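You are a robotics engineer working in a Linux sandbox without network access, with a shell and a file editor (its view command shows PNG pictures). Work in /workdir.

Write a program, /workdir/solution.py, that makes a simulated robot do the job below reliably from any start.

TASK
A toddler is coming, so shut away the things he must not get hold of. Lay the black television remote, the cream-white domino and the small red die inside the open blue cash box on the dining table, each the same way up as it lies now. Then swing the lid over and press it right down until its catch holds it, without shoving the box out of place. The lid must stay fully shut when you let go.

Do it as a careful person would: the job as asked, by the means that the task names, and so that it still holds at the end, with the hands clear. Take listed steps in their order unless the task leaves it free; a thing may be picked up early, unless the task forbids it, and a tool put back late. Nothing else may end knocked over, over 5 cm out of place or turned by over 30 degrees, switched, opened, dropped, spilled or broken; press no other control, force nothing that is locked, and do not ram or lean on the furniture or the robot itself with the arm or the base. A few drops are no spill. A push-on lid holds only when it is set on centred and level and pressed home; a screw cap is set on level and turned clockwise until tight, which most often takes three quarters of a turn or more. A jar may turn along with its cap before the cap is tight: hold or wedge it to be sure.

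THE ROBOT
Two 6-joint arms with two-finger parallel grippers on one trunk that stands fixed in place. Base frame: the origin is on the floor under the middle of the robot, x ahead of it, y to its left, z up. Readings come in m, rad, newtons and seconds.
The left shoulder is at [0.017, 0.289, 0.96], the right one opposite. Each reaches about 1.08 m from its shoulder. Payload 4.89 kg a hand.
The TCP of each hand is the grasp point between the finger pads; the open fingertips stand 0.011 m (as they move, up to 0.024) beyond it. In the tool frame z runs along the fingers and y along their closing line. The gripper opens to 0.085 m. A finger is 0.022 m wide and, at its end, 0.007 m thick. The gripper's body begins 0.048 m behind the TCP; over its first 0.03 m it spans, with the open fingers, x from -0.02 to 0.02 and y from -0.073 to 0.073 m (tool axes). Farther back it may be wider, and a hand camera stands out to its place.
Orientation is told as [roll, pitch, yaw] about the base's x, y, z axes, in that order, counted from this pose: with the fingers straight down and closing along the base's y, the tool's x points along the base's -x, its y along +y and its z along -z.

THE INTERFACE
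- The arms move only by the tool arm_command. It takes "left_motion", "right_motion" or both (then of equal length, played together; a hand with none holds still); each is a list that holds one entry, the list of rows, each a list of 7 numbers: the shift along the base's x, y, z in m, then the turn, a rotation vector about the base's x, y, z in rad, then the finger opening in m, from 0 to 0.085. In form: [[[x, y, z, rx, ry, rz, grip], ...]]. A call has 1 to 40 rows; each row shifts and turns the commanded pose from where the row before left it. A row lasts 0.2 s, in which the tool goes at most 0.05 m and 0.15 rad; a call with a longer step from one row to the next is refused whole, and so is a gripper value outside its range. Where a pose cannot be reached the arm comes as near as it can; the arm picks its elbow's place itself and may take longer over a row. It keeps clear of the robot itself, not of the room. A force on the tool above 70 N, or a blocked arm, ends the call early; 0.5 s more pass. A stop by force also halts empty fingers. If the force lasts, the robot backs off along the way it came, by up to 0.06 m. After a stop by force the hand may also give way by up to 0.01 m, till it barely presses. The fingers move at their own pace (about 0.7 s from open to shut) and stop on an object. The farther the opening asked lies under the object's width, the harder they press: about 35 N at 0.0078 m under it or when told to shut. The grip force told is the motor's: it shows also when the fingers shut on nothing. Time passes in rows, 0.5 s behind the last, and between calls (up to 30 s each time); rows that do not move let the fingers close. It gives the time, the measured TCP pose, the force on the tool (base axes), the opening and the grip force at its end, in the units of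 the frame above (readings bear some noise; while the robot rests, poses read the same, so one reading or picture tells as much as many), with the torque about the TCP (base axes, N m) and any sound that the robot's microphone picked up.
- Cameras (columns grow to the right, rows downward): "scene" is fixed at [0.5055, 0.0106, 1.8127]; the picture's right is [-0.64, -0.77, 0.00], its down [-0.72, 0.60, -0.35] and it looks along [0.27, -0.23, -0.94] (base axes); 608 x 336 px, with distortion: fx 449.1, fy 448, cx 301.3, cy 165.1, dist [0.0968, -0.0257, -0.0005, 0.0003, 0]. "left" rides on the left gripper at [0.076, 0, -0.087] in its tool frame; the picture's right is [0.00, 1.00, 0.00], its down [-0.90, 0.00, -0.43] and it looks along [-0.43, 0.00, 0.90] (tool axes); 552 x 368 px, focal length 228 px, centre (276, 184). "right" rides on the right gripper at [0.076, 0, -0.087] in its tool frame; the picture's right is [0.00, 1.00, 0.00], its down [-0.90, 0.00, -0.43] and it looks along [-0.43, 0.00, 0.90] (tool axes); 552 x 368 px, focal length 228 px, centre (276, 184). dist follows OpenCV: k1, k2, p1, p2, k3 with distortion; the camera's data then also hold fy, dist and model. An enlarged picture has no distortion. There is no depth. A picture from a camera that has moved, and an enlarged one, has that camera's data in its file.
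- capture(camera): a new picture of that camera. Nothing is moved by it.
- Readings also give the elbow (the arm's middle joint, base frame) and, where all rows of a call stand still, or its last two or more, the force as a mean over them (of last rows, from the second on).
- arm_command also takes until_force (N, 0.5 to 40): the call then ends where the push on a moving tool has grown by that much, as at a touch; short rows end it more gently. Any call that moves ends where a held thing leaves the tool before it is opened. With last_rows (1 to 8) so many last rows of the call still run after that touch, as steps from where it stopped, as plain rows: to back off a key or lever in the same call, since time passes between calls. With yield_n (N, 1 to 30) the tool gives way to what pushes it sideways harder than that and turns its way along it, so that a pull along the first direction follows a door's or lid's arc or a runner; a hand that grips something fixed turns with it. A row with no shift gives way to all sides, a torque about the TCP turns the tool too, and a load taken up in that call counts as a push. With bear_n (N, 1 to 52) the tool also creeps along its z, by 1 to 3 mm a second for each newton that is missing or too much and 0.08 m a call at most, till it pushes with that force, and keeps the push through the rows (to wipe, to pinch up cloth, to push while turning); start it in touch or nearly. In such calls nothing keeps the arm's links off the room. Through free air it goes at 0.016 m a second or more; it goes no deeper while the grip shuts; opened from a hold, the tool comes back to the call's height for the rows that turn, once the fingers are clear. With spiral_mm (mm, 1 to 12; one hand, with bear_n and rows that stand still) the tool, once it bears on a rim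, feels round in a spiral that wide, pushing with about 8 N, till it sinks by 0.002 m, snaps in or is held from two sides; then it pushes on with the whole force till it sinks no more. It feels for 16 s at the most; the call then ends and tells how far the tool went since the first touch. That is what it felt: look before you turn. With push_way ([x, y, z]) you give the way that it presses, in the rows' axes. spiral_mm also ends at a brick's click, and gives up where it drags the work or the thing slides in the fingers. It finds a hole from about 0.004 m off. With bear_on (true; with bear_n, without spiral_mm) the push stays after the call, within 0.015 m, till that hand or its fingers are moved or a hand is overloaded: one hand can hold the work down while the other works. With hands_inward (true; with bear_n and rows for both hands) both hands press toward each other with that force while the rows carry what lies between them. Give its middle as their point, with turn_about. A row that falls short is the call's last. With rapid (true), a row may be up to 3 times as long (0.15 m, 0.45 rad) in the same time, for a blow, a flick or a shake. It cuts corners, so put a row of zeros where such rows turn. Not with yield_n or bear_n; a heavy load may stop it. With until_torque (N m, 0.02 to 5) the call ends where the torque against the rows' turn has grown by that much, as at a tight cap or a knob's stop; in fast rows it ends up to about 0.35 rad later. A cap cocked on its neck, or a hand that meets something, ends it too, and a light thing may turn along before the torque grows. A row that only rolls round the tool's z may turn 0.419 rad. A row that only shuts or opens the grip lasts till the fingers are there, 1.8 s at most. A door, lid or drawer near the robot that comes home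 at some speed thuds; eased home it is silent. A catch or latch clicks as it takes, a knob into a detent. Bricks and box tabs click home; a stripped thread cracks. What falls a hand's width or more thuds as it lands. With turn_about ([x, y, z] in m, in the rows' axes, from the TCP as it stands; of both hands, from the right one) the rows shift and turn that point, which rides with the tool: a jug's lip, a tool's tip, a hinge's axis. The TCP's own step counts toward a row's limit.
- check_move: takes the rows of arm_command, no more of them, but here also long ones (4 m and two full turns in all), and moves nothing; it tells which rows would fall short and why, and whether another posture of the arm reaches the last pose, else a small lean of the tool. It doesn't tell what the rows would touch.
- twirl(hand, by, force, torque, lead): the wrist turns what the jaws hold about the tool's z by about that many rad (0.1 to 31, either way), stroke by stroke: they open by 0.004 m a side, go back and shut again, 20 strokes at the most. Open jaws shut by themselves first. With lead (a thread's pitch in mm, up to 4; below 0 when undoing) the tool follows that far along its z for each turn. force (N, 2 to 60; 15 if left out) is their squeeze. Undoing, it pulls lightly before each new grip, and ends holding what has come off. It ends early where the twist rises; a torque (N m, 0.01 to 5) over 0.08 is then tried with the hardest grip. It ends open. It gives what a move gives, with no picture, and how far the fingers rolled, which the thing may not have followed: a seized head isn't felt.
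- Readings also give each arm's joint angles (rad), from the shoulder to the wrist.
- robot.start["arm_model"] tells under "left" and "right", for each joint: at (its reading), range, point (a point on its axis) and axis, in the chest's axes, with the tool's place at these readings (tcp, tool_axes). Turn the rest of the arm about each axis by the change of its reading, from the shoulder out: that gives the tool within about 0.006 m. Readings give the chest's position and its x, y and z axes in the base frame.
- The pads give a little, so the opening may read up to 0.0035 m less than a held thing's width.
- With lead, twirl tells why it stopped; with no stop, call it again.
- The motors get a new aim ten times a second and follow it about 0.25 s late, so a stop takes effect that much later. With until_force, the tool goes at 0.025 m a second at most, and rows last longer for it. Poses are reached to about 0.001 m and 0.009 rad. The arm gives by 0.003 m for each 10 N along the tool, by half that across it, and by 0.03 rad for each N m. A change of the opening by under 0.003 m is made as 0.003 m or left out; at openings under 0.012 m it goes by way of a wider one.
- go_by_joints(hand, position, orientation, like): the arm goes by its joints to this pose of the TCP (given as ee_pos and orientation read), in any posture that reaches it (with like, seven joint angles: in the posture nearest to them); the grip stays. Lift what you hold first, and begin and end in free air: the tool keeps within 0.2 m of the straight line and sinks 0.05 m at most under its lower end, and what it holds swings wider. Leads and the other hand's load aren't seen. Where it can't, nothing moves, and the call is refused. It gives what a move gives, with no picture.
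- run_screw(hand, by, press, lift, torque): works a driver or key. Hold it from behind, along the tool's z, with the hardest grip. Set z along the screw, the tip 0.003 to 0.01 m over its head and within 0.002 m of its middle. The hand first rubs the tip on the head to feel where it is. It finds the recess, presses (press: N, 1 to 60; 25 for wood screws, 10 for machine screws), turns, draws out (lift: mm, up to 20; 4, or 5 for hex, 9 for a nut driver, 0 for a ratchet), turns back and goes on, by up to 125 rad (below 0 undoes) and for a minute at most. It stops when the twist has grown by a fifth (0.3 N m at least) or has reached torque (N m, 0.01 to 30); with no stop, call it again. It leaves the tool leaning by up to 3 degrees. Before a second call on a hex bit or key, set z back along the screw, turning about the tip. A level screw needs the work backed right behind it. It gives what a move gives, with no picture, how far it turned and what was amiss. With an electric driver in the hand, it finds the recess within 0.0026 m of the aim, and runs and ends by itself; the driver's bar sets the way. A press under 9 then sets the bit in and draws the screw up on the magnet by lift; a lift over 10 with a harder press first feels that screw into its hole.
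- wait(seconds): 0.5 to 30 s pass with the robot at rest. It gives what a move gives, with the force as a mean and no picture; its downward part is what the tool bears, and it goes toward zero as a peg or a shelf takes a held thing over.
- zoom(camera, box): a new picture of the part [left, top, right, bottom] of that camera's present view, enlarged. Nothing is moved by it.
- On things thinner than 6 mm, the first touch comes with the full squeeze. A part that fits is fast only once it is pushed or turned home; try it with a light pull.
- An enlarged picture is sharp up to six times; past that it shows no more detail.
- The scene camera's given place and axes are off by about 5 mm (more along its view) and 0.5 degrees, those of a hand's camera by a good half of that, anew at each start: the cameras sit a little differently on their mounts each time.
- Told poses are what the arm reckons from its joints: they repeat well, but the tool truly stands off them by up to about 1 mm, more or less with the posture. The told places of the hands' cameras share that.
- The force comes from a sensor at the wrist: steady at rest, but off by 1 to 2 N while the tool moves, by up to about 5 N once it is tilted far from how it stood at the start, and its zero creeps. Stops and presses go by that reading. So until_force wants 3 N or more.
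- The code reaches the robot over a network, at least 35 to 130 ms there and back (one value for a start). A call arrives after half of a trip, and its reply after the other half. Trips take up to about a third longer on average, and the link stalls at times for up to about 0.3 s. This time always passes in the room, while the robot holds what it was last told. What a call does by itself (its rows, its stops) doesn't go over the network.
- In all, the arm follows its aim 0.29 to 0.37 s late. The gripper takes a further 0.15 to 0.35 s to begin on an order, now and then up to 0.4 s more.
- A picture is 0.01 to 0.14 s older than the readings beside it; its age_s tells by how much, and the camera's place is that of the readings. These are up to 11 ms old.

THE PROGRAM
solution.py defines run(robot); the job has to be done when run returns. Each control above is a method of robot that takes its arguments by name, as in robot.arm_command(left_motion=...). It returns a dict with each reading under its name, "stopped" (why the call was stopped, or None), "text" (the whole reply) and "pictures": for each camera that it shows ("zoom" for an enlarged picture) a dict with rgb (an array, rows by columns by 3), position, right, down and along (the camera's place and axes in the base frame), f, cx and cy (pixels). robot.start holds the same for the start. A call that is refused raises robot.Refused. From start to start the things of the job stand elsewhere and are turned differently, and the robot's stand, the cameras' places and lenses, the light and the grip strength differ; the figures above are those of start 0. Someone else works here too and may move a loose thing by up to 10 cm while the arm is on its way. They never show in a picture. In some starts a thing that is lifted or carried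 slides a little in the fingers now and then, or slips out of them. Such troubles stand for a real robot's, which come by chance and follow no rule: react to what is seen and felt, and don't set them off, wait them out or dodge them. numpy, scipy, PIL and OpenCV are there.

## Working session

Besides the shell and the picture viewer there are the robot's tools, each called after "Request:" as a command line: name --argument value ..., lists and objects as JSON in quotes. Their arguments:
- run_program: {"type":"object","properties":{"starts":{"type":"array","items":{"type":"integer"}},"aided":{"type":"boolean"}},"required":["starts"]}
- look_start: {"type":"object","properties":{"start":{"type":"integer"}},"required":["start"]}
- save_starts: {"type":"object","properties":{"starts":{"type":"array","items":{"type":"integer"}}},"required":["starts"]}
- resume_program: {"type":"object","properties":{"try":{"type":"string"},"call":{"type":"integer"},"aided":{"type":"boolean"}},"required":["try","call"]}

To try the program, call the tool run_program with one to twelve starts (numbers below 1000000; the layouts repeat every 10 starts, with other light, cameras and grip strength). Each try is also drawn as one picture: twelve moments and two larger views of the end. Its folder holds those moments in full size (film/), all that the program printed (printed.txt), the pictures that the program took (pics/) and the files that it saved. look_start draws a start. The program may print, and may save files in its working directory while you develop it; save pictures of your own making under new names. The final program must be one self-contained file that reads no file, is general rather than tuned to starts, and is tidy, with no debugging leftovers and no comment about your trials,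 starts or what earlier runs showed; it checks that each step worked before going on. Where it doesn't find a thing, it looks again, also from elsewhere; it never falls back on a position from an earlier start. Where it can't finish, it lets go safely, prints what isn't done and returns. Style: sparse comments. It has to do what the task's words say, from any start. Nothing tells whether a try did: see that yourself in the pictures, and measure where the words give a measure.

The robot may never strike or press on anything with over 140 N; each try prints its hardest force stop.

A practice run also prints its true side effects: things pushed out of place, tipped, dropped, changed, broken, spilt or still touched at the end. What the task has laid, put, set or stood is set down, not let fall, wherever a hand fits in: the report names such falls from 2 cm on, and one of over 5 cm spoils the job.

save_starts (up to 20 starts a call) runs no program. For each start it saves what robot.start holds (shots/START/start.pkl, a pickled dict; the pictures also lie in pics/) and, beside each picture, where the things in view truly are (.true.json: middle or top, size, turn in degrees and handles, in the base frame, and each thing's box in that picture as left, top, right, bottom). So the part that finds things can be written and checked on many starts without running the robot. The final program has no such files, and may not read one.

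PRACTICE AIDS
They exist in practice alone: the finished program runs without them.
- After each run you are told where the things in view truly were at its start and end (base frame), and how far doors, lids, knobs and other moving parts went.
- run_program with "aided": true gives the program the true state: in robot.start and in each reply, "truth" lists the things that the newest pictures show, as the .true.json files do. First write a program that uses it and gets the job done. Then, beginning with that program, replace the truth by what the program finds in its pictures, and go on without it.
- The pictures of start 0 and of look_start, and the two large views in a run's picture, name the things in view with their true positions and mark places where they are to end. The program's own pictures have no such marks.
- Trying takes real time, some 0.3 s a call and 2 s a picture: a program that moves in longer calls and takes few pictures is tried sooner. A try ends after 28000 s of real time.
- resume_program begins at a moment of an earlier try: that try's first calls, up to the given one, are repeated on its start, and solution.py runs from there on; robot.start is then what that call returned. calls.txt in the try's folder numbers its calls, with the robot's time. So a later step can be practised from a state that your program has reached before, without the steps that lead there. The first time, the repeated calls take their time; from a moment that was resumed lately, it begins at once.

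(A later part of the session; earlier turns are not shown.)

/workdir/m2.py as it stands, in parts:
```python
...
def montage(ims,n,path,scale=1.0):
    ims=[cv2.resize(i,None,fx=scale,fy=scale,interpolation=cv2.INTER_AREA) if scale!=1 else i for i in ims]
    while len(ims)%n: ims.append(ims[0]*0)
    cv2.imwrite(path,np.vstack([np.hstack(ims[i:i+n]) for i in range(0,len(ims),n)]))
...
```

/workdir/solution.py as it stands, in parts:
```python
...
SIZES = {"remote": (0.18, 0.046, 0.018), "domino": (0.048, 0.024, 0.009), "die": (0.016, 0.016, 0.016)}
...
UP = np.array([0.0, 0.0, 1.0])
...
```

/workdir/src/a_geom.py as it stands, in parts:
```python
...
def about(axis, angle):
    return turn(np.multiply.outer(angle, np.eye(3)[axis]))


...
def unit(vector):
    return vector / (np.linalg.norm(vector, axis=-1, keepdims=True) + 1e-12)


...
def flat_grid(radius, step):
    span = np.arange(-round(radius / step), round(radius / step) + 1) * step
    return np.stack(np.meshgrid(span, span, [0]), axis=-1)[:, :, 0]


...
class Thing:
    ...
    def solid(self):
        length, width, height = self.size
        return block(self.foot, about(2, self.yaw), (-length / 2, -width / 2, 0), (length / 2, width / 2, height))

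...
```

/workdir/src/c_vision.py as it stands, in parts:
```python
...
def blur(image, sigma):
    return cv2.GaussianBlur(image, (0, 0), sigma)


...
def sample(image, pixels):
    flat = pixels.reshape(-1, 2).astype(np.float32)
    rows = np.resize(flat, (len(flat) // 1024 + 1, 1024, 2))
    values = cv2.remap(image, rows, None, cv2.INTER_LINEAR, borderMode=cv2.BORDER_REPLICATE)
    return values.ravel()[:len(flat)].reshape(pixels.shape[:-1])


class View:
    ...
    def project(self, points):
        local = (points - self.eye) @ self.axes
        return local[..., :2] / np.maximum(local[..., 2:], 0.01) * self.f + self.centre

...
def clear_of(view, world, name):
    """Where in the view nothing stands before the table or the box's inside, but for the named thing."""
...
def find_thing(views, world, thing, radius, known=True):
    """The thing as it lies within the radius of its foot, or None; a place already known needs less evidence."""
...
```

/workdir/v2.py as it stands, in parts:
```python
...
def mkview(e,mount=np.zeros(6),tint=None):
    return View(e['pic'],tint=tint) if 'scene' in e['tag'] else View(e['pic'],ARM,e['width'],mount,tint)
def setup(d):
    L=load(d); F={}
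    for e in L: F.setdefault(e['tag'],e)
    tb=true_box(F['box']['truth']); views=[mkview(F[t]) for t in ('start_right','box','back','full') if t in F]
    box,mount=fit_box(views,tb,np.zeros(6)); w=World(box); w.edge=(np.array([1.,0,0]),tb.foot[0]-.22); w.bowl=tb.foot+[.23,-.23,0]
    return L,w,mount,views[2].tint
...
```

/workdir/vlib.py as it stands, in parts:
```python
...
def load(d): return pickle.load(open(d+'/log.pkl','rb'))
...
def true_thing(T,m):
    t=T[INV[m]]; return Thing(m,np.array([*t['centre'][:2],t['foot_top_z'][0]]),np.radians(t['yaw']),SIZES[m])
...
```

```bash
cd /workdir && cat src/c_vision.py
```

```text
# ---------------------------------------------------------------- seeing

def blur(image, sigma):
    return cv2.GaussianBlur(image, (0, 0), sigma)


def soft(values):
    return values / (1 + np.abs(values))


def sample(image, pixels):
    flat = pixels.reshape(-1, 2).astype(np.float32)
    rows = np.resize(flat, (len(flat) // 1024 + 1, 1024, 2))
    values = cv2.remap(image, rows, None, cv2.INTER_LINEAR, borderMode=cv2.BORDER_REPLICATE)
    return values.ravel()[:len(flat)].reshape(pixels.shape[:-1])


class View:
    """A picture, its camera and the parts of it that the camera's own hand leaves free."""

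    def __init__(self, picture, arm=None, opening=WIDE, mount=(0,) * 6, tint=None):
        rgb, self.f, self.centre = picture["rgb"], picture["f"], np.array([picture["cx"], picture["cy"]]) - 0.5
        if "dist" in picture:
            lens = np.array([[self.f, 0, self.centre[0]], [0, picture["fy"], self.centre[1]], [0, 0, 1]])
            rgb = cv2.undistort(rgb, lens, np.array(picture["dist"]), None, lens * [1, self.f / picture["fy"], 1])
        self.told = np.array(picture["position"]), np.c_[picture["right"], picture["down"], picture["along"]]
        self.remount(np.array(mount))
        self.free = np.pad(np.ones((rgb.shape[0] - 6, rgb.shape[1] - 6), np.float32), 3)
        self.pads = []
        if arm is not None:
            self.mask_hand(arm, opening)
        if tint is None:
            pixels = rgb[self.free > 0][::7] + 1.0
            pale = pixels[pixels.min(1) >= np.median(pixels.min(1))]
            tint = np.median(pale / pale.mean(1, keepdims=True), axis=0)
        self.tint = tint
        self.rgb = blur((rgb / tint).astype(np.float32), 0.7)
        self.red, self.green, self.blue = np.log(self.rgb + 12).transpose(2, 0, 1)

    def remount(self, mount):
        """Corrects the camera's told place by a shift and a turn in its own axes."""
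        eye, axes = self.told
        self.eye, self.axes = eye + axes @ mount[:3], axes @ turn(mount[3:])

    def project(self, points):
        local = (points - self.eye) @ self.axes
        return local[..., :2] / np.maximum(local[..., 2:], 0.01) * self.f + self.centre

    def cover(self, shapes):
        """Mask of the convex hulls of groups of points."""
        mask = np.zeros(self.free.shape, np.uint8)
        for shape in shapes:
            if ((shape - self.eye) @ self.axes[:, 2]).max() > 0:
                cv2.fillConvexPoly(mask, cv2.convexHull(np.round(self.project(shape) * 4).astype(np.int32)), 1, shift=2)
        return mask.astype(np.float32)

    def mask_hand(self, arm, opening):
        tip, face = tip_reach(opening), opening / 2
        pad = corners((-PAD_HALF, face, tip - 0.035), (PAD_HALF, face + 0.0075, tip))
        finger = corners((-0.014, face - 0.003, tip - 0.045), (0.014, face + 0.012, tip + 0.003))
        links = np.r_[corners((-0.02, face - 0.003, tip - 0.055), (0.016, face + 0.034, tip - 0.042)),
                      corners((-0.02, 0.004, -0.085), (0.02, 0.06, -0.075))]
        palm = corners((-0.036, 0, -0.1), (0.036, 0.045, -0.068))
        eye, axes = self.told
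        parts = [eye + (part * [1, side, 1] - arm.camera) @ arm.camera_axes @ axes.T
                 for part in (pad, finger, links, palm) for side in (-1, 1)]
        self.pads = parts[:2]
        self.free *= 1 - self.cover(parts)

    def box_blue(self, least=0.12):
        return np.clip((self.blue - 0.7 * self.red - 0.3 * self.green - least) / 0.3, 0, 1)


def box_shapes(box):
    """Points whose convex hulls are the box's body and its lid, with their rounded edges."""
    angles = np.radians(np.add.outer(np.arange(0, 360, 90), [0, 30, 60, 90]))
    middles = np.array([[1, 1], [-1, 1], [-1, -1], [1, -1]])[:, None] * (BOX_HALF - 0.007)

    def ring(radius, height):
        points = middles + radius * np.stack([np.cos(angles), np.sin(angles)], axis=-1)
        return np.c_[points.reshape(-1, 2), np.full(16, height)]

    body = np.r_[ring(0.007, 0), ring(0.007, RIM)]
    lid = np.r_[ring(0.007, 0), ring(0.007, 0.019), ring(0.004, 0.025), ring(-0.002, LID_THICK)] - HINGE * [0, 1, 0]
    return [box.to_room(body), box.to_room(HINGE + lid @ about(0, box.lid).T)]


def search_box(views):
    """The open box, roughly, with nothing known beforehand; None where there is none."""
    seeds, gains = [], []
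    for view in views:
        blue = view.box_blue() * view.free
        gains.append((3 * blue - view.free) / (2 * blue.sum() + 2000))
        _, _, stats, middles = cv2.connectedComponentsWithStats((blue > 0.9).astype(np.uint8))
        for k in 1 + np.argsort(-stats[1:, 4])[:2]:
            ray = view.axes @ [*(middles[k] - view.centre), view.f]
            for area, yaw in product((0.02, 0.03, 0.04, 0.055, 0.07), np.radians(np.arange(0, 360, 30))):
                seeds.append([*(view.eye + ray * np.sqrt(area / stats[k, 4]) - about(2, yaw) @ [0, -0.06, 0.08]), yaw])

    def misfit(values):
        shapes = box_shapes(Box(np.array(values[:3]), values[3]))
        return -np.mean([np.vdot(view.cover(shapes), gain) for view, gain in zip(views, gains)])

    simplex = np.r_[np.zeros((1, 4)), np.diag([0.04, 0.04, 0.04, 0.3])]
    fits = [minimize(misfit, seed, method="Nelder-Mead", options=dict(initial_simplex=seed + simplex, xatol=0.002, fatol=0.002))
            for seed in sorted(seeds, key=misfit)[:16]]
    best = min(fits, key=lambda fit: fit.fun, default=None)
    return Box(best.x[:3], best.x[3]) if best and best.fun < -0.2 else None


def trace(view, shape, inside, free, reach, count):
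    """Points on a convex shape's outline, as blends of its corners, with their normals and the edges found there."""
    pixels = view.project(shape)
    hull = cv2.convexHull(pixels.astype(np.float32), returnPoints=False)[:, 0]
    sides = pixels[np.roll(hull, -1)] - pixels[hull]
    ends = np.r_[0, np.cumsum(np.linalg.norm(sides, axis=1))]
    side, share = np.divmod(np.interp(np.linspace(0, ends[-1], count, False), ends, np.arange(len(ends))), 1)
    side, share, one = side.astype(int), share[:, None], np.eye(len(shape))
    blends = one[hull[side]] * (1 - share) + one[np.roll(hull, -1)[side]] * share
    middles, normals = view.project(blends @ shape), unit(sides[side] @ [[0, -1], [1, 0]])
    steps = np.arange(-reach, reach + 0.1, 0.5)
    probes = middles[:, None] + steps[:, None] * normals[:, None]
    profiles = sample(inside, probes)
    good = (sample(free, probes).min(1) > 0.9) & (profiles[:, 0] > 0.5) & (profiles[:, -1] < 0.5)
    if reach > 5:
        offsets = steps[np.cumsum(profiles - 0.5, axis=1).argmax(1)]
    else:
        rise = np.diff(sample(view.rgb[..., 0], probes), axis=1)
        peaks = np.maximum(rise - 0.6 * rise.max(1, keepdims=True), 0) + 1e-6
        offsets = peaks @ (steps[1:] - 0.25) / peaks.sum(1)
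    return blends[good], normals[good], (middles + offsets[:, None] * normals)[good]


def fit_box(views, box, mount):
    """Fits the outlines of the box and the finger pads to a hand's views; gives the box and how the camera sits."""
    values = np.r_[box.foot, box.yaw, box.lid, 0, mount]
    usual = np.r_[values[:5], np.zeros(7)]
    spread = np.r_[0.02, 0.02, 0.02, 0.1, 0.03, 1, np.repeat([0.003, 0.005], 3)]

    def shapes_for(values):
        for view in views:
            view.remount(values[6:])
        return box_shapes(Box(values[:3], *values[3:5]))

    def misses(values):
        shapes, bleed = shapes_for(values), values[5]
        return np.concatenate([((view.project(blends @ (shapes + view.pads)[part]) - found) * normals).sum(1) + bleed
                               for view, part, blends, normals, found in traces])

    for reach in (16, 12, 7, 4, 4):
        shapes, traces = shapes_for(values), []
        for view in views:
            blue, light = view.box_blue(), view.rgb[..., 1]
            dark = np.clip(1.2 - 2 * light / np.percentile(light, 75), 0, 1)
            for k in (0, 1):
                free = view.free * (1 - view.cover([shapes[1 - k]]))
                traces.append((view, k, *trace(view, shapes[k], blue, free, reach, 150)))
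                traces.append((view, 2 + k, *trace(view, view.pads[k], dark, 1 - blue, reach, 40)))
        for _ in range(3):
            miss = misses(values)
            slopes = np.array([misses(values + step) - miss for step in 1e-4 * np.diag(spread)]).T / 1e-4
            weights = 0.1 / (1 + (miss / (0.2 * reach)) ** 2)
            pull = slopes.T @ (weights * miss) + (values - usual) / spread
            values = values - spread * np.linalg.solve(slopes.T * weights @ slopes + np.eye(12), pull)
    if (np.abs(misses(values)) < 1.5).sum() < 50 * len(views):
        raise Trouble("the box's outline does not fit the pictures")
    return Box(values[:3], *values[3:5]), values[6:]


def pooled(views, images, masks, points):
    """Mean of the images over all views and over the last axis of points, which is a function of the view."""
    total = weight = 0
    for view, image, mask in zip(views, images, masks):
        pixels = view.project(points(view))
        total, weight = total + sample(image * mask, pixels).mean(-1), weight + sample(mask, pixels).mean(-1)
    return total / (weight + 0.3)


def find_edge(views, box):
    """The table's edge toward the robot, where its grey gives way to wood, as inward direction and offset."""
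    angles, gaps = np.meshgrid(np.radians(np.arange(-45, 46, 1.0)), np.arange(0.09, 0.7, 0.004))
    axes = about(2, angles.ravel())
    inward, feet = axes[:, :, 0], box.foot - gaps.reshape(-1, 1) * axes[:, :, 0]
    points = feet[:, None] + np.linspace(-0.45, 0.45, 25)[:, None] * axes[:, None, :, 1]
    wood = [np.clip((view.red - view.blue) / 0.3, 0, 1) for view in views]
    masks = [view.free * (1 - view.cover(box_shapes(box))) for view in views]
    outer, inner = (pooled(views, wood, masks, lambda _: points + shift * inward[:, None]) for shift in (-0.006, 0.006))
    best = np.argmax(outer - inner)
    if outer[best] - inner[best] < 0.15:
        raise Trouble("the table's edge is not to be seen")
    return inward[best], feet[best] @ inward[best]


def find_bowl(views, world):
    """The foot of the glass bowl, a round patch of fine detail that keeps its place in all views, or None."""
    feet = (world.box.foot + flat_grid(0.6, 0.008)).reshape(-1, 3)
    feet = feet[(world.inland(feet) > 0.1) & (np.min([wall.distance(feet) for wall in world.box.walls()], axis=0) > 0.07)]
    circle = about(2, np.arange(24) * np.pi / 12)[:, :, 0]
    details = [np.clip(blur(np.abs(view.green - blur(view.green, 1.5)), 1.0) / 0.02 - 0.4, 0, 1) for view in views]
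    masks = [cv2.erode(view.free * (1 - view.cover(box_shapes(world.box))), np.ones((7, 7))) for view in views]

    def on_ring(radius, height):
        middles = feet[:, None] + UP * height
        return pooled(views, details, masks, lambda view: middles + radius * unit(np.cross(middles - view.eye, circle)))

    scores = on_ring(0.03, 0.015) + sum(weight * on_ring(share * BOWL_RADIUS, BOWL_MIDDLE)
                                        for share, weight in ((0.81, 1), (0.94, 1), (1.12, -2)))
    return feet[scores.argmax()] if scores.max() > 1 else None


def clear_of(view, world, name):
    """Where in the view nothing stands before the table or the box's inside, but for the named thing."""
    body, _ = box_shapes(world.box)
    mouth = world.box.to_room(corners((*-INNER_HALF, RIM), (*INNER_HALF, RIM)))
    others = [thing.solid() for thing in world.things.values() if thing.name != name]
    shapes = [solid.middle + corners(-solid.half - 0.001, solid.half + 0.001) @ solid.axes.T
              for solid in world.box.lid_solids() + others]
    if world.bowl is not None:
        directions = unit(np.array(list(product((-2, -1, 1, 2), repeat=3))))
        shapes.append(world.bowl + UP * BOWL_MIDDLE + BOWL_RADIUS * directions)
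    clear = 1 - cv2.dilate(view.cover([body]), np.ones((3, 3))) + view.cover([mouth])
    return view.free * clear * (1 - view.cover(shapes)) > 0


def look_of(view, world, name):
    """A picture in which the thing is lighter than the table and the box's floor; NaN where it would be hidden."""
    if name == "remote":
        look = -view.green / 0.2 - 10 * view.box_blue(0.3)
    elif name == "domino":
        look = (view.red - view.blue + view.green) / 0.12
    else:
        look = (view.red - view.green) / 0.15
    return np.where(clear_of(view, world, name), look, np.nan)


def outline_scores(layers, thing, spots, step, count=8):
    """How well the thing's four sides show, about 1 at best, if it lies at each of the spots (x, y, z, yaw)."""
    length, width, height = thing.size
    normals = about(2, np.arange(4) * np.pi / 2)[:, None, :, 0]
    along = np.linspace(-0.75, 0.75, count)[:, None] * np.cross(UP, normals)
    axes = about(2, spots[:, 3]).transpose(0, 2, 1)[:, None]
    points = spots[:, None, None, :3] + ((normals + along) * [length / 2, width / 2, 0]) @ axes
    normals = normals @ axes
    total = weight = marks = 0
    for view, look in layers:
        facing = ((view.eye - points[:, :, :1]) * normals).sum(-1, keepdims=True) > 0
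        rim = points + UP * height * (~facing | (thing.name == "domino"))
        reach = max(step, 1.2 * np.linalg.norm(view.eye - spots[0, :3]) / view.f)
        inner, outer = (sample(look, view.project(rim + k * reach * normals)) for k in (-1, 1))
        contrast = soft(inner - outer)
        if thing.name == "domino":
            # In a shadow the domino is darker than the table, but its dark middle line still shows.
            contrast = np.maximum(contrast, -0.35 * contrast)
            bar = (rim[:, 0] + rim[:, 2, ::-1]) / 2
            left, middle, right = (sample(look, view.project(bar + k * (0.002 + reach) * normals[:, 0])) for k in (-1, 0, 1))
            marks = marks + np.nansum(soft(np.minimum(left, right) - middle).clip(0), axis=-1) / count
        total, weight = total + np.nansum(contrast, axis=-1) / count, weight + np.isfinite(contrast).mean(-1)
    sides = (total + 0.03) / (weight + 0.15)
    return 0.6 * sides.mean(-1) + 0.4 * sides.min(-1) + 0.25 * marks / (weight.mean(-1) + 0.15)


def likely_spots(layers, world, thing, radius):
    """A few distinct spots within the radius of the thing's foot where its outline fits roughly."""
    length, width, height = thing.size
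    cell = width / 6
    feet = thing.foot + flat_grid(radius, cell)
    feet[..., 2] = world.support(feet)
    edges = [soft(np.hypot(*np.gradient(sample(look, view.project(feet + UP * height / 2))))) ** 2 for view, look in layers]
    edges = np.nansum(edges, axis=0) / (np.isfinite(edges).sum(0) + 0.3)
    busy = blur(edges, np.sqrt(length * width) / cell / 2).ravel()
    feet = feet.reshape(-1, 3)[np.argsort(-busy)]
    feet = feet[(world.inland(feet) > width / 3) & (world.inland(feet) < TABLE_REACH)][:2000]
    yaws = np.arange(0, thing.period, 2.5 * cell / length)
    spots = np.c_[np.repeat(feet, len(yaws), axis=0), np.tile(yaws, len(feet))]
    if not len(spots):
        return []
    scores, best = outline_scores(layers, thing, spots, cell, 3), []
    for _ in range(6):
        best.append(spots[scores.argmax()])
        scores[np.linalg.norm(spots[:, :2] - best[-1][:2], axis=1) < width] = -1
    return best


def find_thing(views, world, thing, radius, known=True):
    """The thing as it lies within the radius of its foot, or None; a place already known needs less evidence."""
    layers = [(view, look_of(view, world, thing.name)) for view in views]
    length, width, _ = thing.size
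    random, best, best_score = np.random.default_rng(0), None, 0.48 if thing.name == "domino" else 0.42
    for spot in [np.r_[thing.foot, thing.yaw]] * known + likely_spots(layers, world, thing, radius):
        spots, scores = spot[None], np.zeros(1)
        for scale in width / 6 * np.array([1, 1, 0.6, 0.35, 0.2, 0.1]):
            spots = np.repeat(spots[np.argsort(-scores)[:4]], 40, axis=0)
            spots[1:] += scale * random.normal(size=spots[1:].shape) * [0.7, 0.7, 0, 2 / length]
            spots[:, 2] = world.support(spots[:, :3])
            spots[:, 3] = thing.yaw + wrap(spots[:, 3] - thing.yaw, thing.period)
            moved = np.linalg.norm(spots[:, :3] - thing.foot, axis=1) + abs(spots[:, 3] - thing.yaw) * (length - width) / 2
            scores = outline_scores(layers, thing, spots, max(scale, width / 16)) + known * 0.12 * np.exp(-(moved / width) ** 2)
        if scores.max() > best_score:
            best, best_score = spots[scores.argmax()], scores.max()
    return None if best is None else replace(thing, foot=best[:3], yaw=best[3])


def shows_top(view, thing):
    """Whether the remote's red key or the domino's dark line faces up."""
    top, axes = thing.foot + UP * thing.size[2], about(2, thing.yaw)
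    if thing.long:
        ends = np.array([[[x * side, 0, 0] for x in np.arange(0.058, 0.08, 0.002)] for side in (-1, 1)])
        redness = sample(view.red - view.green, view.project(top + ends @ axes.T))
        return np.ptp(np.median(redness, axis=1)) > 0.08
    across = np.array([[[x, y, 0] for y in (-0.005, 0, 0.005)] for x in np.arange(-0.007, 0.007, 0.0004)])
    light = sample(view.green, view.project(top + across @ axes.T)).mean(1)
    return min(light[:5].max(), light[-5:].max()) - light[5:-5].min() > 0.1


def count_pips(view, world, die):
    """The pips on the die's faces that show clearly, by the face's number in FACES; the six is blank."""
    clear, middle, counts = clear_of(view, world, "die").astype(np.float32), die.solid().middle, {}
    patch = flat_grid(0.01, 0.0005)
    ring = (np.abs(np.linalg.norm(flat_grid(0.003, 0.0005), axis=-1) - 0.0025) < 0.0003).astype(np.uint8)
    for face, normal in enumerate(FACES @ about(2, die.yaw).T):
        if unit(view.eye - middle) @ normal < 0.42:
            continue
        across = about(2, die.yaw)[:, 0] if face == 0 else np.cross(UP, normal)
        pixels = view.project(middle + normal * die.size[0] / 2 + patch @ np.array([across, np.cross(normal, across), normal]))
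        white = blur(sample(view.green, pixels), 1)
        dots = ((white - cv2.dilate(white, ring) > 0.08) & (np.abs(patch).max(-1) < 0.0066)).astype(np.uint8)
        inner = np.abs(patch).max(-1) < 0.0051
        redness = sample(view.red - view.green, pixels)[inner & (cv2.dilate(dots, np.ones((9, 9))) == 0)]
        glare = (redness < max(0.25, 0.5 * np.median(redness))).mean() if redness.size else 1
        if sample(clear, pixels)[inner].min() > 0.5 and glare < 0.08:
            counts[face] = cv2.connectedComponents(dots)[0] - 1 or 6
    return counts


def settle(readings, question):
    """The answer that the readings of the die's faces bear out, or None; opposite faces add up to seven."""
    support = {}
    for up, ahead, left in product(range(1, 7), repeat=3):
        faces = (up, ahead, left, 7 - ahead, 7 - left, 7 - up)
        if len(set(faces)) == 6:
            votes = sum(0.7 if count == 6 else 1 for face, count in readings if faces[face] == count)
            support[question(faces)] = max(support.get(question(faces), 0), votes)
    best, second = sorted(support, key=support.get, reverse=True)[:2]
    return best if support[best] - support[second] > 0.9 else None
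```

```bash
cd /workdir && cat src/d_hand.py && cat src/dev1.py
```

```text
# ---------------------------------------------------------------- moving

class Hand:
    """Sends poses to one arm as rows and keeps its last readings."""

    def __init__(self, robot, side):
        self.robot, self.side = robot, side
        self.arm = Arm(robot.start, side)
        self.reply = robot.start
        self.opening = WIDE
        self.heard = ""

    def read(self, name):
        return np.array(self.reply[f"{self.side}_{name}"], float)

    @property
    def pose(self):
        return pose_of(self.read("ee_pos"), Rotation.from_euler("xyz", self.read("orientation")).as_matrix() @ DOWN)

    @property
    def width(self):
        return float(self.read("grip_width"))

    def send(self, rows, **options):
        """Plays the rows and tells why they were stopped, if they were."""
        for first in range(0, len(rows), 40):
            motion = {f"{self.side}_motion": [np.asarray(rows[first:first + 40], float).tolist()]}
            self.reply = self.robot.arm_command(**motion, **options)
            self.heard += self.reply["text"].lower()
            if self.reply["stopped"]:
                return self.reply["stopped"]
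        return None

    def rows(self, poses, openings=None):
        poses = np.array([self.pose, *poses])
        axes = axes_of(poses)
        turns = Rotation.from_matrix(axes[1:] @ axes[:-1].transpose(0, 2, 1)).as_rotvec()
        openings = np.full(len(turns), self.opening) if openings is None else openings
        return np.c_[np.diff(poses[:, :3], axis=0), turns, openings]

    def go(self, stops, pace=0.035):
        """Goes through the stops, easing in and out of each, and checks that it has arrived."""
        poses, (start, *stops) = [], self.arm.unwound([self.pose, *stops])
        for stop in stops:
            change = stop - start
            count = int(np.ceil(1.5 * max(np.linalg.norm(change[:3]) / pace, np.abs(change[3:]).sum() / 0.14))) + 1
            share = np.linspace(0, 1, count + 1)[1:, None]
            poses.extend(start + change * share ** 2 * (3 - 2 * share))
            start = stop
        stopped = self.send(self.rows(poses))
        if stopped:
            raise Trouble(stopped)
        miss = self.pose - stops[-1]
        if np.linalg.norm(miss[:3]) > 0.008 or np.linalg.norm(wrap(miss[3:])) > 0.06:
            raise Trouble("the arm fell short of its aim")

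    def feel(self, goal, force, step=0.002):
        """Creeps toward the goal and tells whether something was touched."""
        stopped = self.send(self.rows(line(*self.arm.unwound([self.pose, goal]), step)[1:]), until_force=force)
        if stopped and "as much as was asked" not in stopped:
            raise Trouble(stopped)
        return bool(stopped)

    def nudge(self, shift):
        self.send([[*shift, 0, 0, 0, self.opening]])

    def grip(self, opening):
        self.opening = float(np.clip(opening, 0, WIDE))
        self.send([[0, 0, 0, 0, 0, 0, self.opening]] * 3)

    def picture(self, box=None, camera=None):
        camera = camera or self.side
        if box is None:
            return self.robot.capture(camera=camera)["pictures"][camera]
        return self.robot.zoom(camera=camera, box=[int(v) for v in box])["pictures"]["zoom"]

import pickle, time
NAMES={'television remote':'remote','domino':'domino','dice':'die'}
LOG=[]
TEXTS=[]
class Spy:
    def __init__(s,r): s.r=r; s.start=r.start; s.Refused=r.Refused
    def __getattr__(s,n):
        f=getattr(s.r,n)
        def g(**k):
            x=f(**k); TEXTS.append('### %d %s\n%s'%(len(TEXTS)+1,n,x['text'])); return x
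        return g
def run(robot):
    try: run2(Spy(robot))
    finally:
        for t in TEXTS:
            for l in t.split('\n'):
                if 'leant' in l or 'heard' in l: print(t.split('\n')[0],l)
        pickle.dump(LOG,open('log.pkl','wb')); open('texts.txt','w').write('\n'.join(TEXTS))
def run2(robot):
    hand=Hand(robot,'right'); other=Hand(robot,'left'); arm=Arm(robot.start,'right')
    T={}
    def learn(tr):
        for t in tr: T[t['name']+('_top' if 'top' in t else '')]=t
    learn(robot.start['truth'])
    b=T.get('cash box_top') or T['cash box']; c=b.get('top') or b['centre']
    box=Box(np.array([c[0],c[1],0.79]),wrap(np.radians(b['yaw']-180)))
    world=World(box); world.edge=(np.array([1.,0,0]),c[0]-0.22); world.bowl=box.foot+[.23,-.23,0]
    def upd():
        for n,m in NAMES.items():
            if n in T: t=T[n]; world.things[m]=Thing(m,np.array([*t['centre'][:2],t['foot_top_z'][0]]),np.radians(t['yaw']),SIZES[m])
    def snap(tag,boxpx=None,cam='right'):
        r=robot.zoom(camera=cam,box=boxpx) if boxpx else robot.capture(camera=cam)
        p=r['pictures']['zoom' if boxpx else cam]; learn(r['truth'])
        LOG.append(dict(tag=tag,pic=p,truth=dict(T),seen=[t['name'] for t in r['truth']],pose=hand.pose,width=hand.width)); return p
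    def zoomat(tag,p,pt,half):
        d=pt-p['position']; z=d@p['along']; u=p['cx']+p['f']*(d@p['right'])/z; v=p['cy']+p['f']*(d@p['down'])/z
        h=int(np.clip(half*p['f']/z,31,184)); w=int(h*1.5); u=int(np.clip(u,w,552-w)); v=int(np.clip(v,h,368-h))
        return snap(tag,[u-w,v-h,u+w,v+h])
    upd()
    for c_,p in robot.start['pictures'].items(): LOG.append(dict(tag='start_'+c_,pic=p,truth=dict(T),seen=[],pose=hand.pose,width=hand.width))
    def travel(goal,load=None,name=None):
        balls=hand_balls(hand.opening,arm.camera)
        if load is not None: balls=np.r_[balls,load]
        t=time.process_time(); path=find_path(arm,world,hand.pose,goal,balls,name); start=arm.unwound(hand.pose)
        ps=np.concatenate([line(a,b) for a,b in zip([start]+path,path)]); cl,st=arm.judge(ps,balls,world.solids(name),world.table)
        if 0: print('  path',len(path),'t %.1f'%(time.process_time()-t),'clear %.3f strain %.3f maxz %.3f minx %.3f'%(cl.min(),st.max(),ps[:,2].max(),ps[:,0].min()))
        hand.go(path)
    def inhand(name,g,thing):
        t=T[[k for k,v in NAMES.items() if v==name][0]]; P=hand.pose; loc=(np.array(t['centre'])-P[:3])@axes_of(P); exp=(UP*thing.size[2]/2-g.place)@g.axes
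        print('  INHAND',name,((loc-exp)*1000).round(1),'tilt',t.get('tilt'))
    other.go([np.array([0.42,0.5,1.22,0,0,0])]); 
    def look_box(tag):
        travel(choose_view(arm,world,box.to_room([0,0,0.02]),box.to_room([-0.13,0.02,0.33]),hand.opening)); p=snap(tag); zoomat(tag+'_z',p,box.to_room([0,0,0.02]),0.14)
    def look_back(tag):
        travel(choose_view(arm,world,box.to_room([-0.03,-0.27,0]),box.to_room([-0.17,-0.3,0.34]),hand.opening)); p=snap(tag); zoomat(tag+'_z',p,box.to_room([-0.05,-0.28,0.0]),0.19); upd(); return p
    look_box('box'); p=look_back('back')
    for n in SIZES: zoomat('far_'+n,p,world.things[n].foot,0.04+SIZES[n][0]/2)
    for name in SIZES:
      for attempt in range(4):
       try:
        thing=world.things[name]; t=time.process_time()
        c0,g=choose_grasp(arm,world,thing)
        if c0>4.2:
            sl=choose_slide(arm,world,thing,c0)
            if sl:
                pose,back,shift=sl; hand.opening=0; travel(shifted(pose,back)); p=snap('slide_'+name); zoomat('slide_'+name+'_z',p,thing.foot,0.03+SIZES[name][0]/2); upd()
                if np.linalg.norm(world.things[name].foot-thing.foot)>0.004: print('  MOVED',world.things[name].foot,hand.reply['clock']); continue
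                hand.go([shifted(pose,UP*0.008)],0.02); hand.feel(shifted(pose,-UP*.004),3,0.001); n=int(np.linalg.norm(shift)/0.005)
                hand.send([[*(shift/n),0,0,0,0]]*n,bear_n=4,push_way=[0,0,-1]); hand.go([shifted(hand.pose,back)]); snap('slid_'+name); upd(); print('  slid',shift,world.things[name].foot-thing.foot); continue
        pose=g.holding(thing.foot,thing.yaw)
        print(name,'at',thing.foot,'grasp',pose.round(2),'w',g.width,g.opening,'cost %.2f'%g.cost,'t %.1f'%(time.process_time()-t))
        hand.opening=g.opening
        travel(shifted(pose,g.way*0.08))
        p=snap('pre_'+name); zoomat('pre_'+name+'_z',p,thing.foot,0.03+SIZES[name][0]/2); upd(); new=world.things[name]
        if np.linalg.norm(new.foot-thing.foot)>0.004: print('  MOVED',new.foot,hand.reply['clock']); continue
        hand.go([shifted(pose,g.way*0.028)],0.02); p=snap('hover_'+name); upd()
        if np.linalg.norm(world.things[name].foot-thing.foot)>0.004: print('  MOVED late',world.things[name].foot,hand.reply['clock']); hand.go([shifted(pose,g.way*0.08)]); look_back('back_m'); continue
        hit=hand.feel(shifted(pose,UP*0.002),5,0.004) or hand.feel(shifted(pose,-UP*(g.gap+0.005)),4,0.001)
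        print('  touch',hit,(hand.pose-pose).round(4),hand.read('ft_force'),'expected',-g.gap-(tip_reach(g.width)-tip_reach(g.opening)))
        up=g.gap+tip_reach(g.width)-tip_reach(g.opening)
        hand.go([shifted(hand.pose,UP*up)]); print('  up',(hand.pose-pose).round(4),hand.read('ft_force'))
        hand.grip(g.width-0.012); print('  width',hand.width,hand.read('grasp_force'),hand.read('ft_force'))
        if abs(hand.width-g.width)>0.004: raise Trouble('missed')
        snap('gripped_'+name)
        hand.go([shifted(pose,g.way*0.06)],0.02); print('  lifted',hand.width,hand.read('ft_force'),hand.reply['clock'])
        snap('held_'+name); inhand(name,g,thing)
        cost,slot=find_slot(arm,world,thing,g,free_spots(world,thing)); goal=g.holding(slot.foot,slot.yaw)
        print('  slot',box.to_local(slot.foot).round(3),goal.round(2),'cost %.2f'%cost)
        travel(shifted(goal,UP*(RIM+0.02)),g.load(thing),name)
        snap('over_'+name); print('  over',hand.width,hand.reply['clock']); inhand(name,g,thing)
        hand.go([shifted(goal,UP*0.02)],0.015)
        hit=hand.feel(shifted(goal,UP*0.004),4,0.003) or hand.feel(shifted(goal,-UP*0.008),3,0.001)
        print('  set',hit,(hand.pose-goal).round(4),hand.read('ft_force'))
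        hand.nudge(UP*0.001); hand.grip(g.width+0.008); print('  open',hand.width,hand.read('ft_force'))
        hand.go([shifted(goal,UP*0.08)],0.02); p=snap('laid_'+name); upd(); 
        print('  laid off by',(world.things[name].foot-slot.foot).round(4),np.degrees(wrap(world.things[name].yaw-slot.yaw)).round())
        break
       except Trouble as e:
        print('  TROUBLE',e,hand.width,hand.reply['clock'],hand.pose.round(3),); snap('trouble'); snap('trouble_s',cam='scene'); hand.grip(hand.width+0.01); hand.go([shifted(hand.pose,UP*0.04)]); hand.grip(WIDE); look_box('box_t'); look_back('back_t'); print('  now',T[[k for k,v in NAMES.items() if v==name][0]])
    hand.opening=WIDE; look_box('full')
    poses,ops=choose_lid_swing(arm,world); print('lid',poses[0].round(2),poses[-2].round(2),ops.round(3)[::5])
    hand.opening=ops[0]; travel(poses[0]); print(hand.feel(poses[1],5,0.005))
    print(hand.send(hand.rows(poses[2:-1],ops[2:-1])),hand.reply.get('heard'))
    hand.opening=ops[-1]; hand.go([poses[-1]]); box.lid=0.05
    hand.grip(0); pose,_=choose_fingertip(arm,world,[box.to_room([-0.01,0.062,HINGE[2]+LID_THICK])],0*UP,world.surroundings()); print('press',pose.round(3))
    travel(shifted(pose,UP*0.04)); snap('ajar'); print('  lid',T['cash box lid']['now'])
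    print(hand.feel(shifted(pose,-UP*0.01),3,0.002),hand.pose[2]-pose[2])
    hand.send([[0,0,-0.001,0,0,0,0]]*15); print(hand.read('ft_force'),hand.reply.get('heard'))
    hand.send([[0,0,0.01,0,0,0,0]]*7); hand.opening=WIDE; look_box('shut'); print(T['cash box lid']['now'],hand.reply['clock'])
```

```bash
cd /workdir && cat vlib.py v2.py v10.py t_plan.py v7.py; ls runs | head -80; cat m2.py
```

```text
import os; os.environ['OPENBLAS_NUM_THREADS']='1'
import sys,pickle,json,time,glob,re,numpy as np,cv2
np.set_printoptions(suppress=True,linewidth=180,precision=4)
from m2 import montage
for f in ['a_geom','b_plan','c_vision']:
    exec(compile(open(f'src/{f}.py').read(),f'src/{f}.py','exec'))
NAMES={'television remote':'remote','domino':'domino','dice':'die'}
INV={v:k for k,v in NAMES.items()}
def load(d): return pickle.load(open(d+'/log.pkl','rb'))
def true_box(T):
    b=T.get('cash box_top') or T['cash box']; c=b.get('top') or b['centre']
    return Box(np.array([c[0],c[1],0.79]),0.)
def true_thing(T,m):
    t=T[INV[m]]; return Thing(m,np.array([*t['centre'][:2],t['foot_top_z'][0]]),np.radians(t['yaw']),SIZES[m])
ARM=Arm(pickle.load(open('shots/0/start.pkl','rb')),'right')
from vlib import *
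import vlib
def mkview(e,mount=np.zeros(6),tint=None):
    return View(e['pic'],tint=tint) if 'scene' in e['tag'] else View(e['pic'],ARM,e['width'],mount,tint)
def setup(d):
    L=load(d); F={}
    for e in L: F.setdefault(e['tag'],e)
    tb=true_box(F['box']['truth']); views=[mkview(F[t]) for t in ('start_right','box','back','full') if t in F]
    box,mount=fit_box(views,tb,np.zeros(6)); w=World(box); w.edge=(np.array([1.,0,0]),tb.foot[0]-.22); w.bowl=tb.foot+[.23,-.23,0]
    return L,w,mount,views[2].tint
def err(th,tt):
    return ((th.foot-tt.foot)[:2]*1000).round(1), round(float(np.degrees(wrap(th.yaw-tt.yaw,th.period))),1)
from v2 import *
ims=[]
for d in sorted(glob.glob('runs/00[89]_*')):
    L,w,mount,tint=setup(d)
    for e in L:
        if e['tag'] not in ('pre_die_z','far_die','full_z','slide_die_z'): continue
        T=e['truth']; v=mkview(e,mount,tint); w.things={m:true_thing(T,m) for m in SIZES}; tt=w.things['die']
        th=find_thing([v],w,tt,0.03)
        if th is None: continue
        c=count_pips(v,w,th); p=v.project(th.solid().middle); h=int(0.02*v.f/np.linalg.norm(v.eye-th.foot))
        im=cv2.resize(cv2.getRectSubPix(np.ascontiguousarray(v.rgb[...,::-1]),(2*h,2*h),tuple(map(float,p))),(160,160)).clip(0,255).astype(np.uint8)
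        cv2.putText(im,d[-2:]+e['tag'],(2,12),0,0.45,(255,0,0),1); cv2.putText(im,str(c).replace(' ',''),(2,154),0,0.6,(0,255,0),2); ims.append(im)
montage(ims,11,'v/a.png',1)
import os; os.environ['OPENBLAS_NUM_THREADS']='1'
import sys,pickle,json,time,numpy as np
exec(open('src/a_geom.py').read()+open('src/b_plan.py').read())
NAMES={'television remote':'remote','domino':'domino','dice':'die'}
np.set_printoptions(suppress=True,linewidth=160)
for s in range(int(sys.argv[1]),10,2):
    st=pickle.load(open(f'shots/{s}/start.pkl','rb')); T={t['name']:t for t in json.load(open(f'shots/{s}/pics/000_scene.true.json'))['things']}
    arm=Arm(st,'right')
    c=T['cash box']['top']; box=Box(np.array([c[0],c[1],.79]),0.); world=World(box); world.edge=(np.array([1.,0,0]),c[0]-0.22); world.bowl=box.foot+[.23,-.23,0]
    for n,m in NAMES.items(): t=T[n]; world.things[m]=Thing(m,np.array([*t['centre'][:2],.79]),np.radians(t['yaw']),SIZES[m])
    for n in SIZES:
        th=world.things[n]; t=time.time(); c0,g=choose_grasp(arm,world,th)
        if c0>4.2:
            sl=choose_slide(arm,world,th,c0)
            if sl: th=world.things[n]=replace(th,foot=th.foot+sl[2]); print('   slide',round(c0,1),sl[2].round(3),np.degrees(sl[0][3:]).round(),arm.judge(sl[0][None],hand_balls(0,arm.camera),world.solids(n),.79,True)[0]); c0,g=choose_grasp(arm,world,th)
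        t1=time.time()-t
        if g is None: print(s,n,'NONE'); continue
        pose=g.holding(th.foot,th.yaw); cost,slot=find_slot(arm,world,th,g,free_spots(world,th)); goal=g.holding(slot.foot,slot.yaw)
        c1=arm.judge(pose[None],hand_balls(g.opening,arm.camera),world.solids(n),.79,True)[0][0]; c2=arm.judge(goal[None],np.r_[hand_balls(g.width+.008,arm.camera),g.load(th)],world.solids(n),.794,True)[0][0]
        balls=np.r_[hand_balls(g.width,arm.camera),g.load(th)]; a=arm.unwound(shifted(pose,g.way*.06)); t=time.time()
        path=find_path(arm,world,a,shifted(goal,UP*(RIM+.02)),balls,n)
        ps=np.concatenate([line(a,b) for a,b in zip([a]+path,path)]); cl,sr=arm.judge(ps,balls,world.solids(n),world.table)
        print(s,n,'w%.3f o%.3f cost %.1f %.1f sl%.3f'%(g.width,g.opening,g.cost,c0,g.kind[2]),np.degrees(pose[3:]).round(),'c%.3f'%c1,'slot',box.to_local(slot.foot)[:2].round(3),np.degrees(goal[3:]).round(),'c%.3f r%.3f'%(c2,room_round(th,slot.foot[None],np.array([slot.yaw]),world.solids(n))[0]),'| path c%.3f s%.3f z%.3f x%.3f'%(cl.min(),sr.max(),ps[:,2].max(),ps[:,0].min()),'t %.1f %.1f'%(t1,time.time()-t))
        world.things[n]=slot
    poses,ops=choose_lid_swing(arm,world); print('  lid',poses[1].round(2),poses[-2].round(2))
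from v2 import *
tags=sys.argv[1]
for d in sorted(glob.glob('runs/010_*')):
    L={e['tag']:e for e in load(d)}; T=L['F']['truth']; tb=true_box(T); views=[mkview(L[t]) for t in tags]
    box=search_box([mkview(L['start_scene']),mkview(L['start_right']),views[0]])
    box,mount=fit_box(views,box,np.zeros(6)); w=World(box)
    w.edge=find_edge(views,box); w.bowl=find_bowl(views,w); print(d[-2:],((box.foot-tb.foot)*1000).round(1),((w.bowl-tb.foot-[.23,-.23,0])*1000).round(),end=' ')
    for n in SIZES:
        th=find_thing(views,w,Thing(n,box.foot,0,SIZES[n]),0.6,False); tt=true_thing(T,n); w.things[n]=th
        print('|',n,*err(th,tt),''.join(str(int(shows_top(v,th))) for v in views) if n!='die' else '',end=' ')
    print()
002_start1
003_start1
004_start1
005_start1
006_start2
007_start2
008_start20
008_start21
008_start23
008_start24
008_start25
009_start26
009_start27
009_start28
009_start29
009_start30
009_start31
009_start32
009_start33
009_start34
009_start35
010_start36
010_start37
010_start38
010_start39
010_start40
010_start41
010_start42
010_start43
010_start44
010_start45
010_start46
010_start47
import pickle,cv2,numpy as np,glob,sys,re
def montage(ims,n,path,scale=1.0):
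    ims=[cv2.resize(i,None,fx=scale,fy=scale,interpolation=cv2.INTER_AREA) if scale!=1 else i for i in ims]
    while len(ims)%n: ims.append(ims[0]*0)
    cv2.imwrite(path,np.vstack([np.hstack(ims[i:i+n]) for i in range(0,len(ims),n)]))
if __name__=='__main__':
    ims=[]
    for d in sorted(glob.glob(sys.argv[1])):
        for e in pickle.load(open(d+'/log.pkl','rb')):
            if re.fullmatch(sys.argv[2],e['tag']):
                im=cv2.resize(e['pic']['rgb'][...,::-1].copy(),(552,368)); cv2.putText(im,f"{d.split('start')[1]} {e['tag']}",(5,20),0,0.7,(0,255,0),2); ims.append(im)
    montage(ims,int(sys.argv[3]),'v/a.png',float(sys.argv[4]))
```

```bash
cd /workdir && cat > v11.py <<'EOF'
from v2 import *
data=[]
for d in sorted(glob.glob('runs/00[89]_*')):
    L,w,mount,tint=setup(d)
    for e in L:
        if e['tag'] not in ('pre_die_z','far_die','full_z','slide_die_z','back_z','back_t_z','box_t_z'): continue
        T=e['truth']; v=mkview(e,mount,tint); w.things={m:true_thing(T,m) for m in SIZES}; tt=w.things['die']
        th=find_thing([v],w,tt,0.03)
        if th is None: continue
        clear=clear_of(v,w,'die').astype(np.float32); middle=th.solid().middle
        patch=flat_grid(0.01,0.0005)
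        for face,normal in enumerate(FACES@about(2,th.yaw).T):
            c=unit(v.eye-middle)@normal
            if c<0.3: continue
            across = about(2, th.yaw)[:, 0] if face == 0 else np.cross(UP, normal)
            px=v.project(middle+normal*0.008+patch@np.array([across,np.cross(normal,across),normal]))
            rgb=np.stack([sample(np.ascontiguousarray(v.rgb[...,k]),px) for k in range(3)],-1)
            data.append(dict(run=d[-2:],tag=e['tag'],face=face,cos=c,rgb=rgb,clear=sample(clear,px),res=np.linalg.norm(v.eye-middle)/v.f,tilt=T['dice'].get('tilt')))
pickle.dump(data,open('v/faces.pkl','wb'))
ims=[]
for i,x in enumerate(data):
    im=cv2.resize(x['rgb'][...,::-1].clip(0,255).astype(np.uint8),(82,82)); cv2.putText(im,'%d'%i,(1,10),0,0.35,(0,255,0),1); cv2.putText(im,'%d %.2f'%(x['face'],x['cos']),(1,80),0,0.35,(255,255,0),1); ims.append(im)
print(len(ims)); montage(ims,18,'v/a.png',1)
EOF
python v11.py
```

```text
112
```

View /workdir/v/a.png

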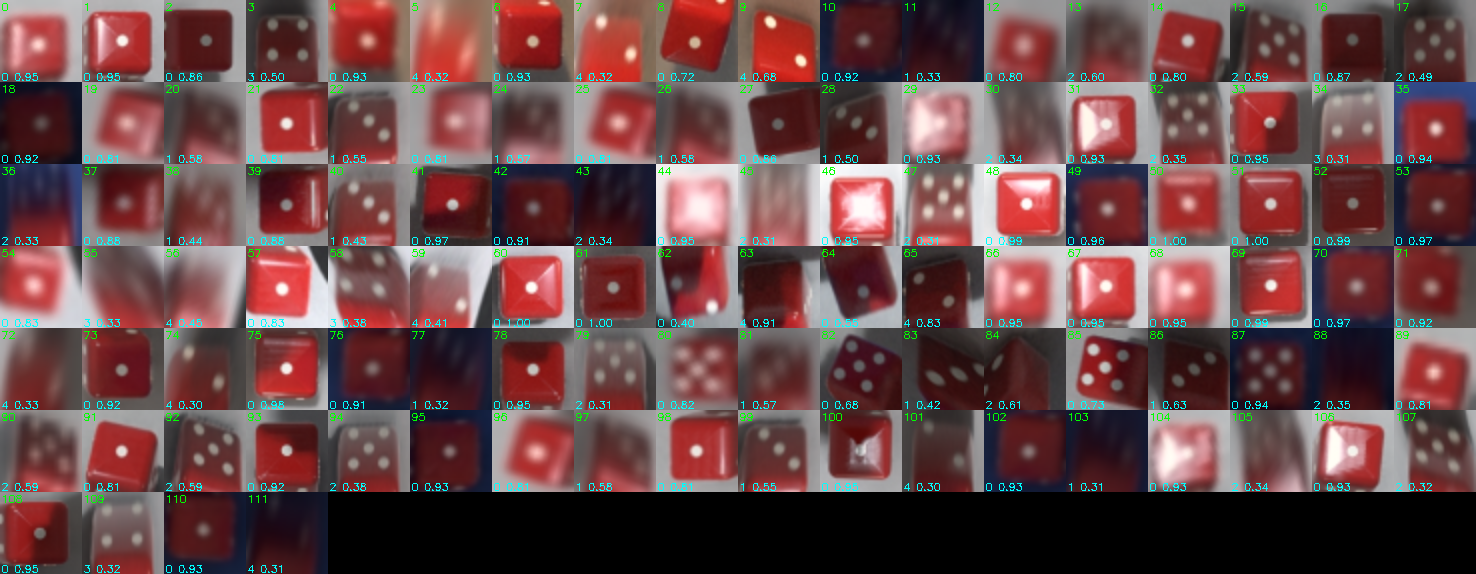

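```bash
cd /workdir && cat > v12.py <<'EOF'
from v2 import *
data=pickle.load(open('v/faces.pkl','rb'))
patch=flat_grid(0.01,0.0005)
ring = (np.abs(np.linalg.norm(flat_grid(0.003, 0.0005), axis=-1) - 0.0025) < 0.0003).astype(np.uint8)
def read_face(white, redness):
    white=blur(white,1)
    strength=(white - cv2.dilate(white, ring))*(np.abs(patch).max(-1) < 0.0066)
    dots=(strength>max(0.08,0.45*strength.max())).astype(np.uint8)
    count,_,_,middles=cv2.connectedComponentsWithStats(dots)
    pips=(middles[1:]-20)*0.0005
    inner=np.abs(patch).max(-1)<0.0051
    red=redness[inner & (cv2.dilate(dots, np.ones((9, 9))) == 0)]
    glare=(red < max(0.25, 0.5 * np.median(red))).mean() if red.size else 1
    if count==1: return 6 if glare<0.05 else None, strength.max(), glare
    radii=np.sort(np.linalg.norm(pips-pips.mean(0),axis=1))
    wanted=np.where(np.arange(len(pips))<len(pips)%2,0,0.0054)
    ok=len(pips)<6 and np.abs(radii-wanted).max()<0.0013 and np.linalg.norm(pips.mean(0))<0.0028 and (glare<0.08 or len(pips)==5)
    return len(pips) if ok else None, strength.max(), glare
ims=[]
for i,x in enumerate(data):
    r,g,b=np.log(x['rgb']+12).transpose(2,0,1)
    n,s,gl=read_face(np.ascontiguousarray(g),r-g)
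    if x['clear'][np.abs(patch).max(-1)<0.0051].min()<0.5: n='x'
    im=cv2.resize(x['rgb'][...,::-1].clip(0,255).astype(np.uint8),(82,82)); cv2.putText(im,'%s'%(n or '-'),(1,16),0,0.6,(0,255,0),2); cv2.putText(im,'%.1f %.2f %.1f'%(x['cos'],s,x['res']*1000),(1,80),0,0.35,(255,255,0),1); ims.append(im)
montage(ims,18,'v/a.png',1)
EOF
python v12.py
```

```text
(no output)
```

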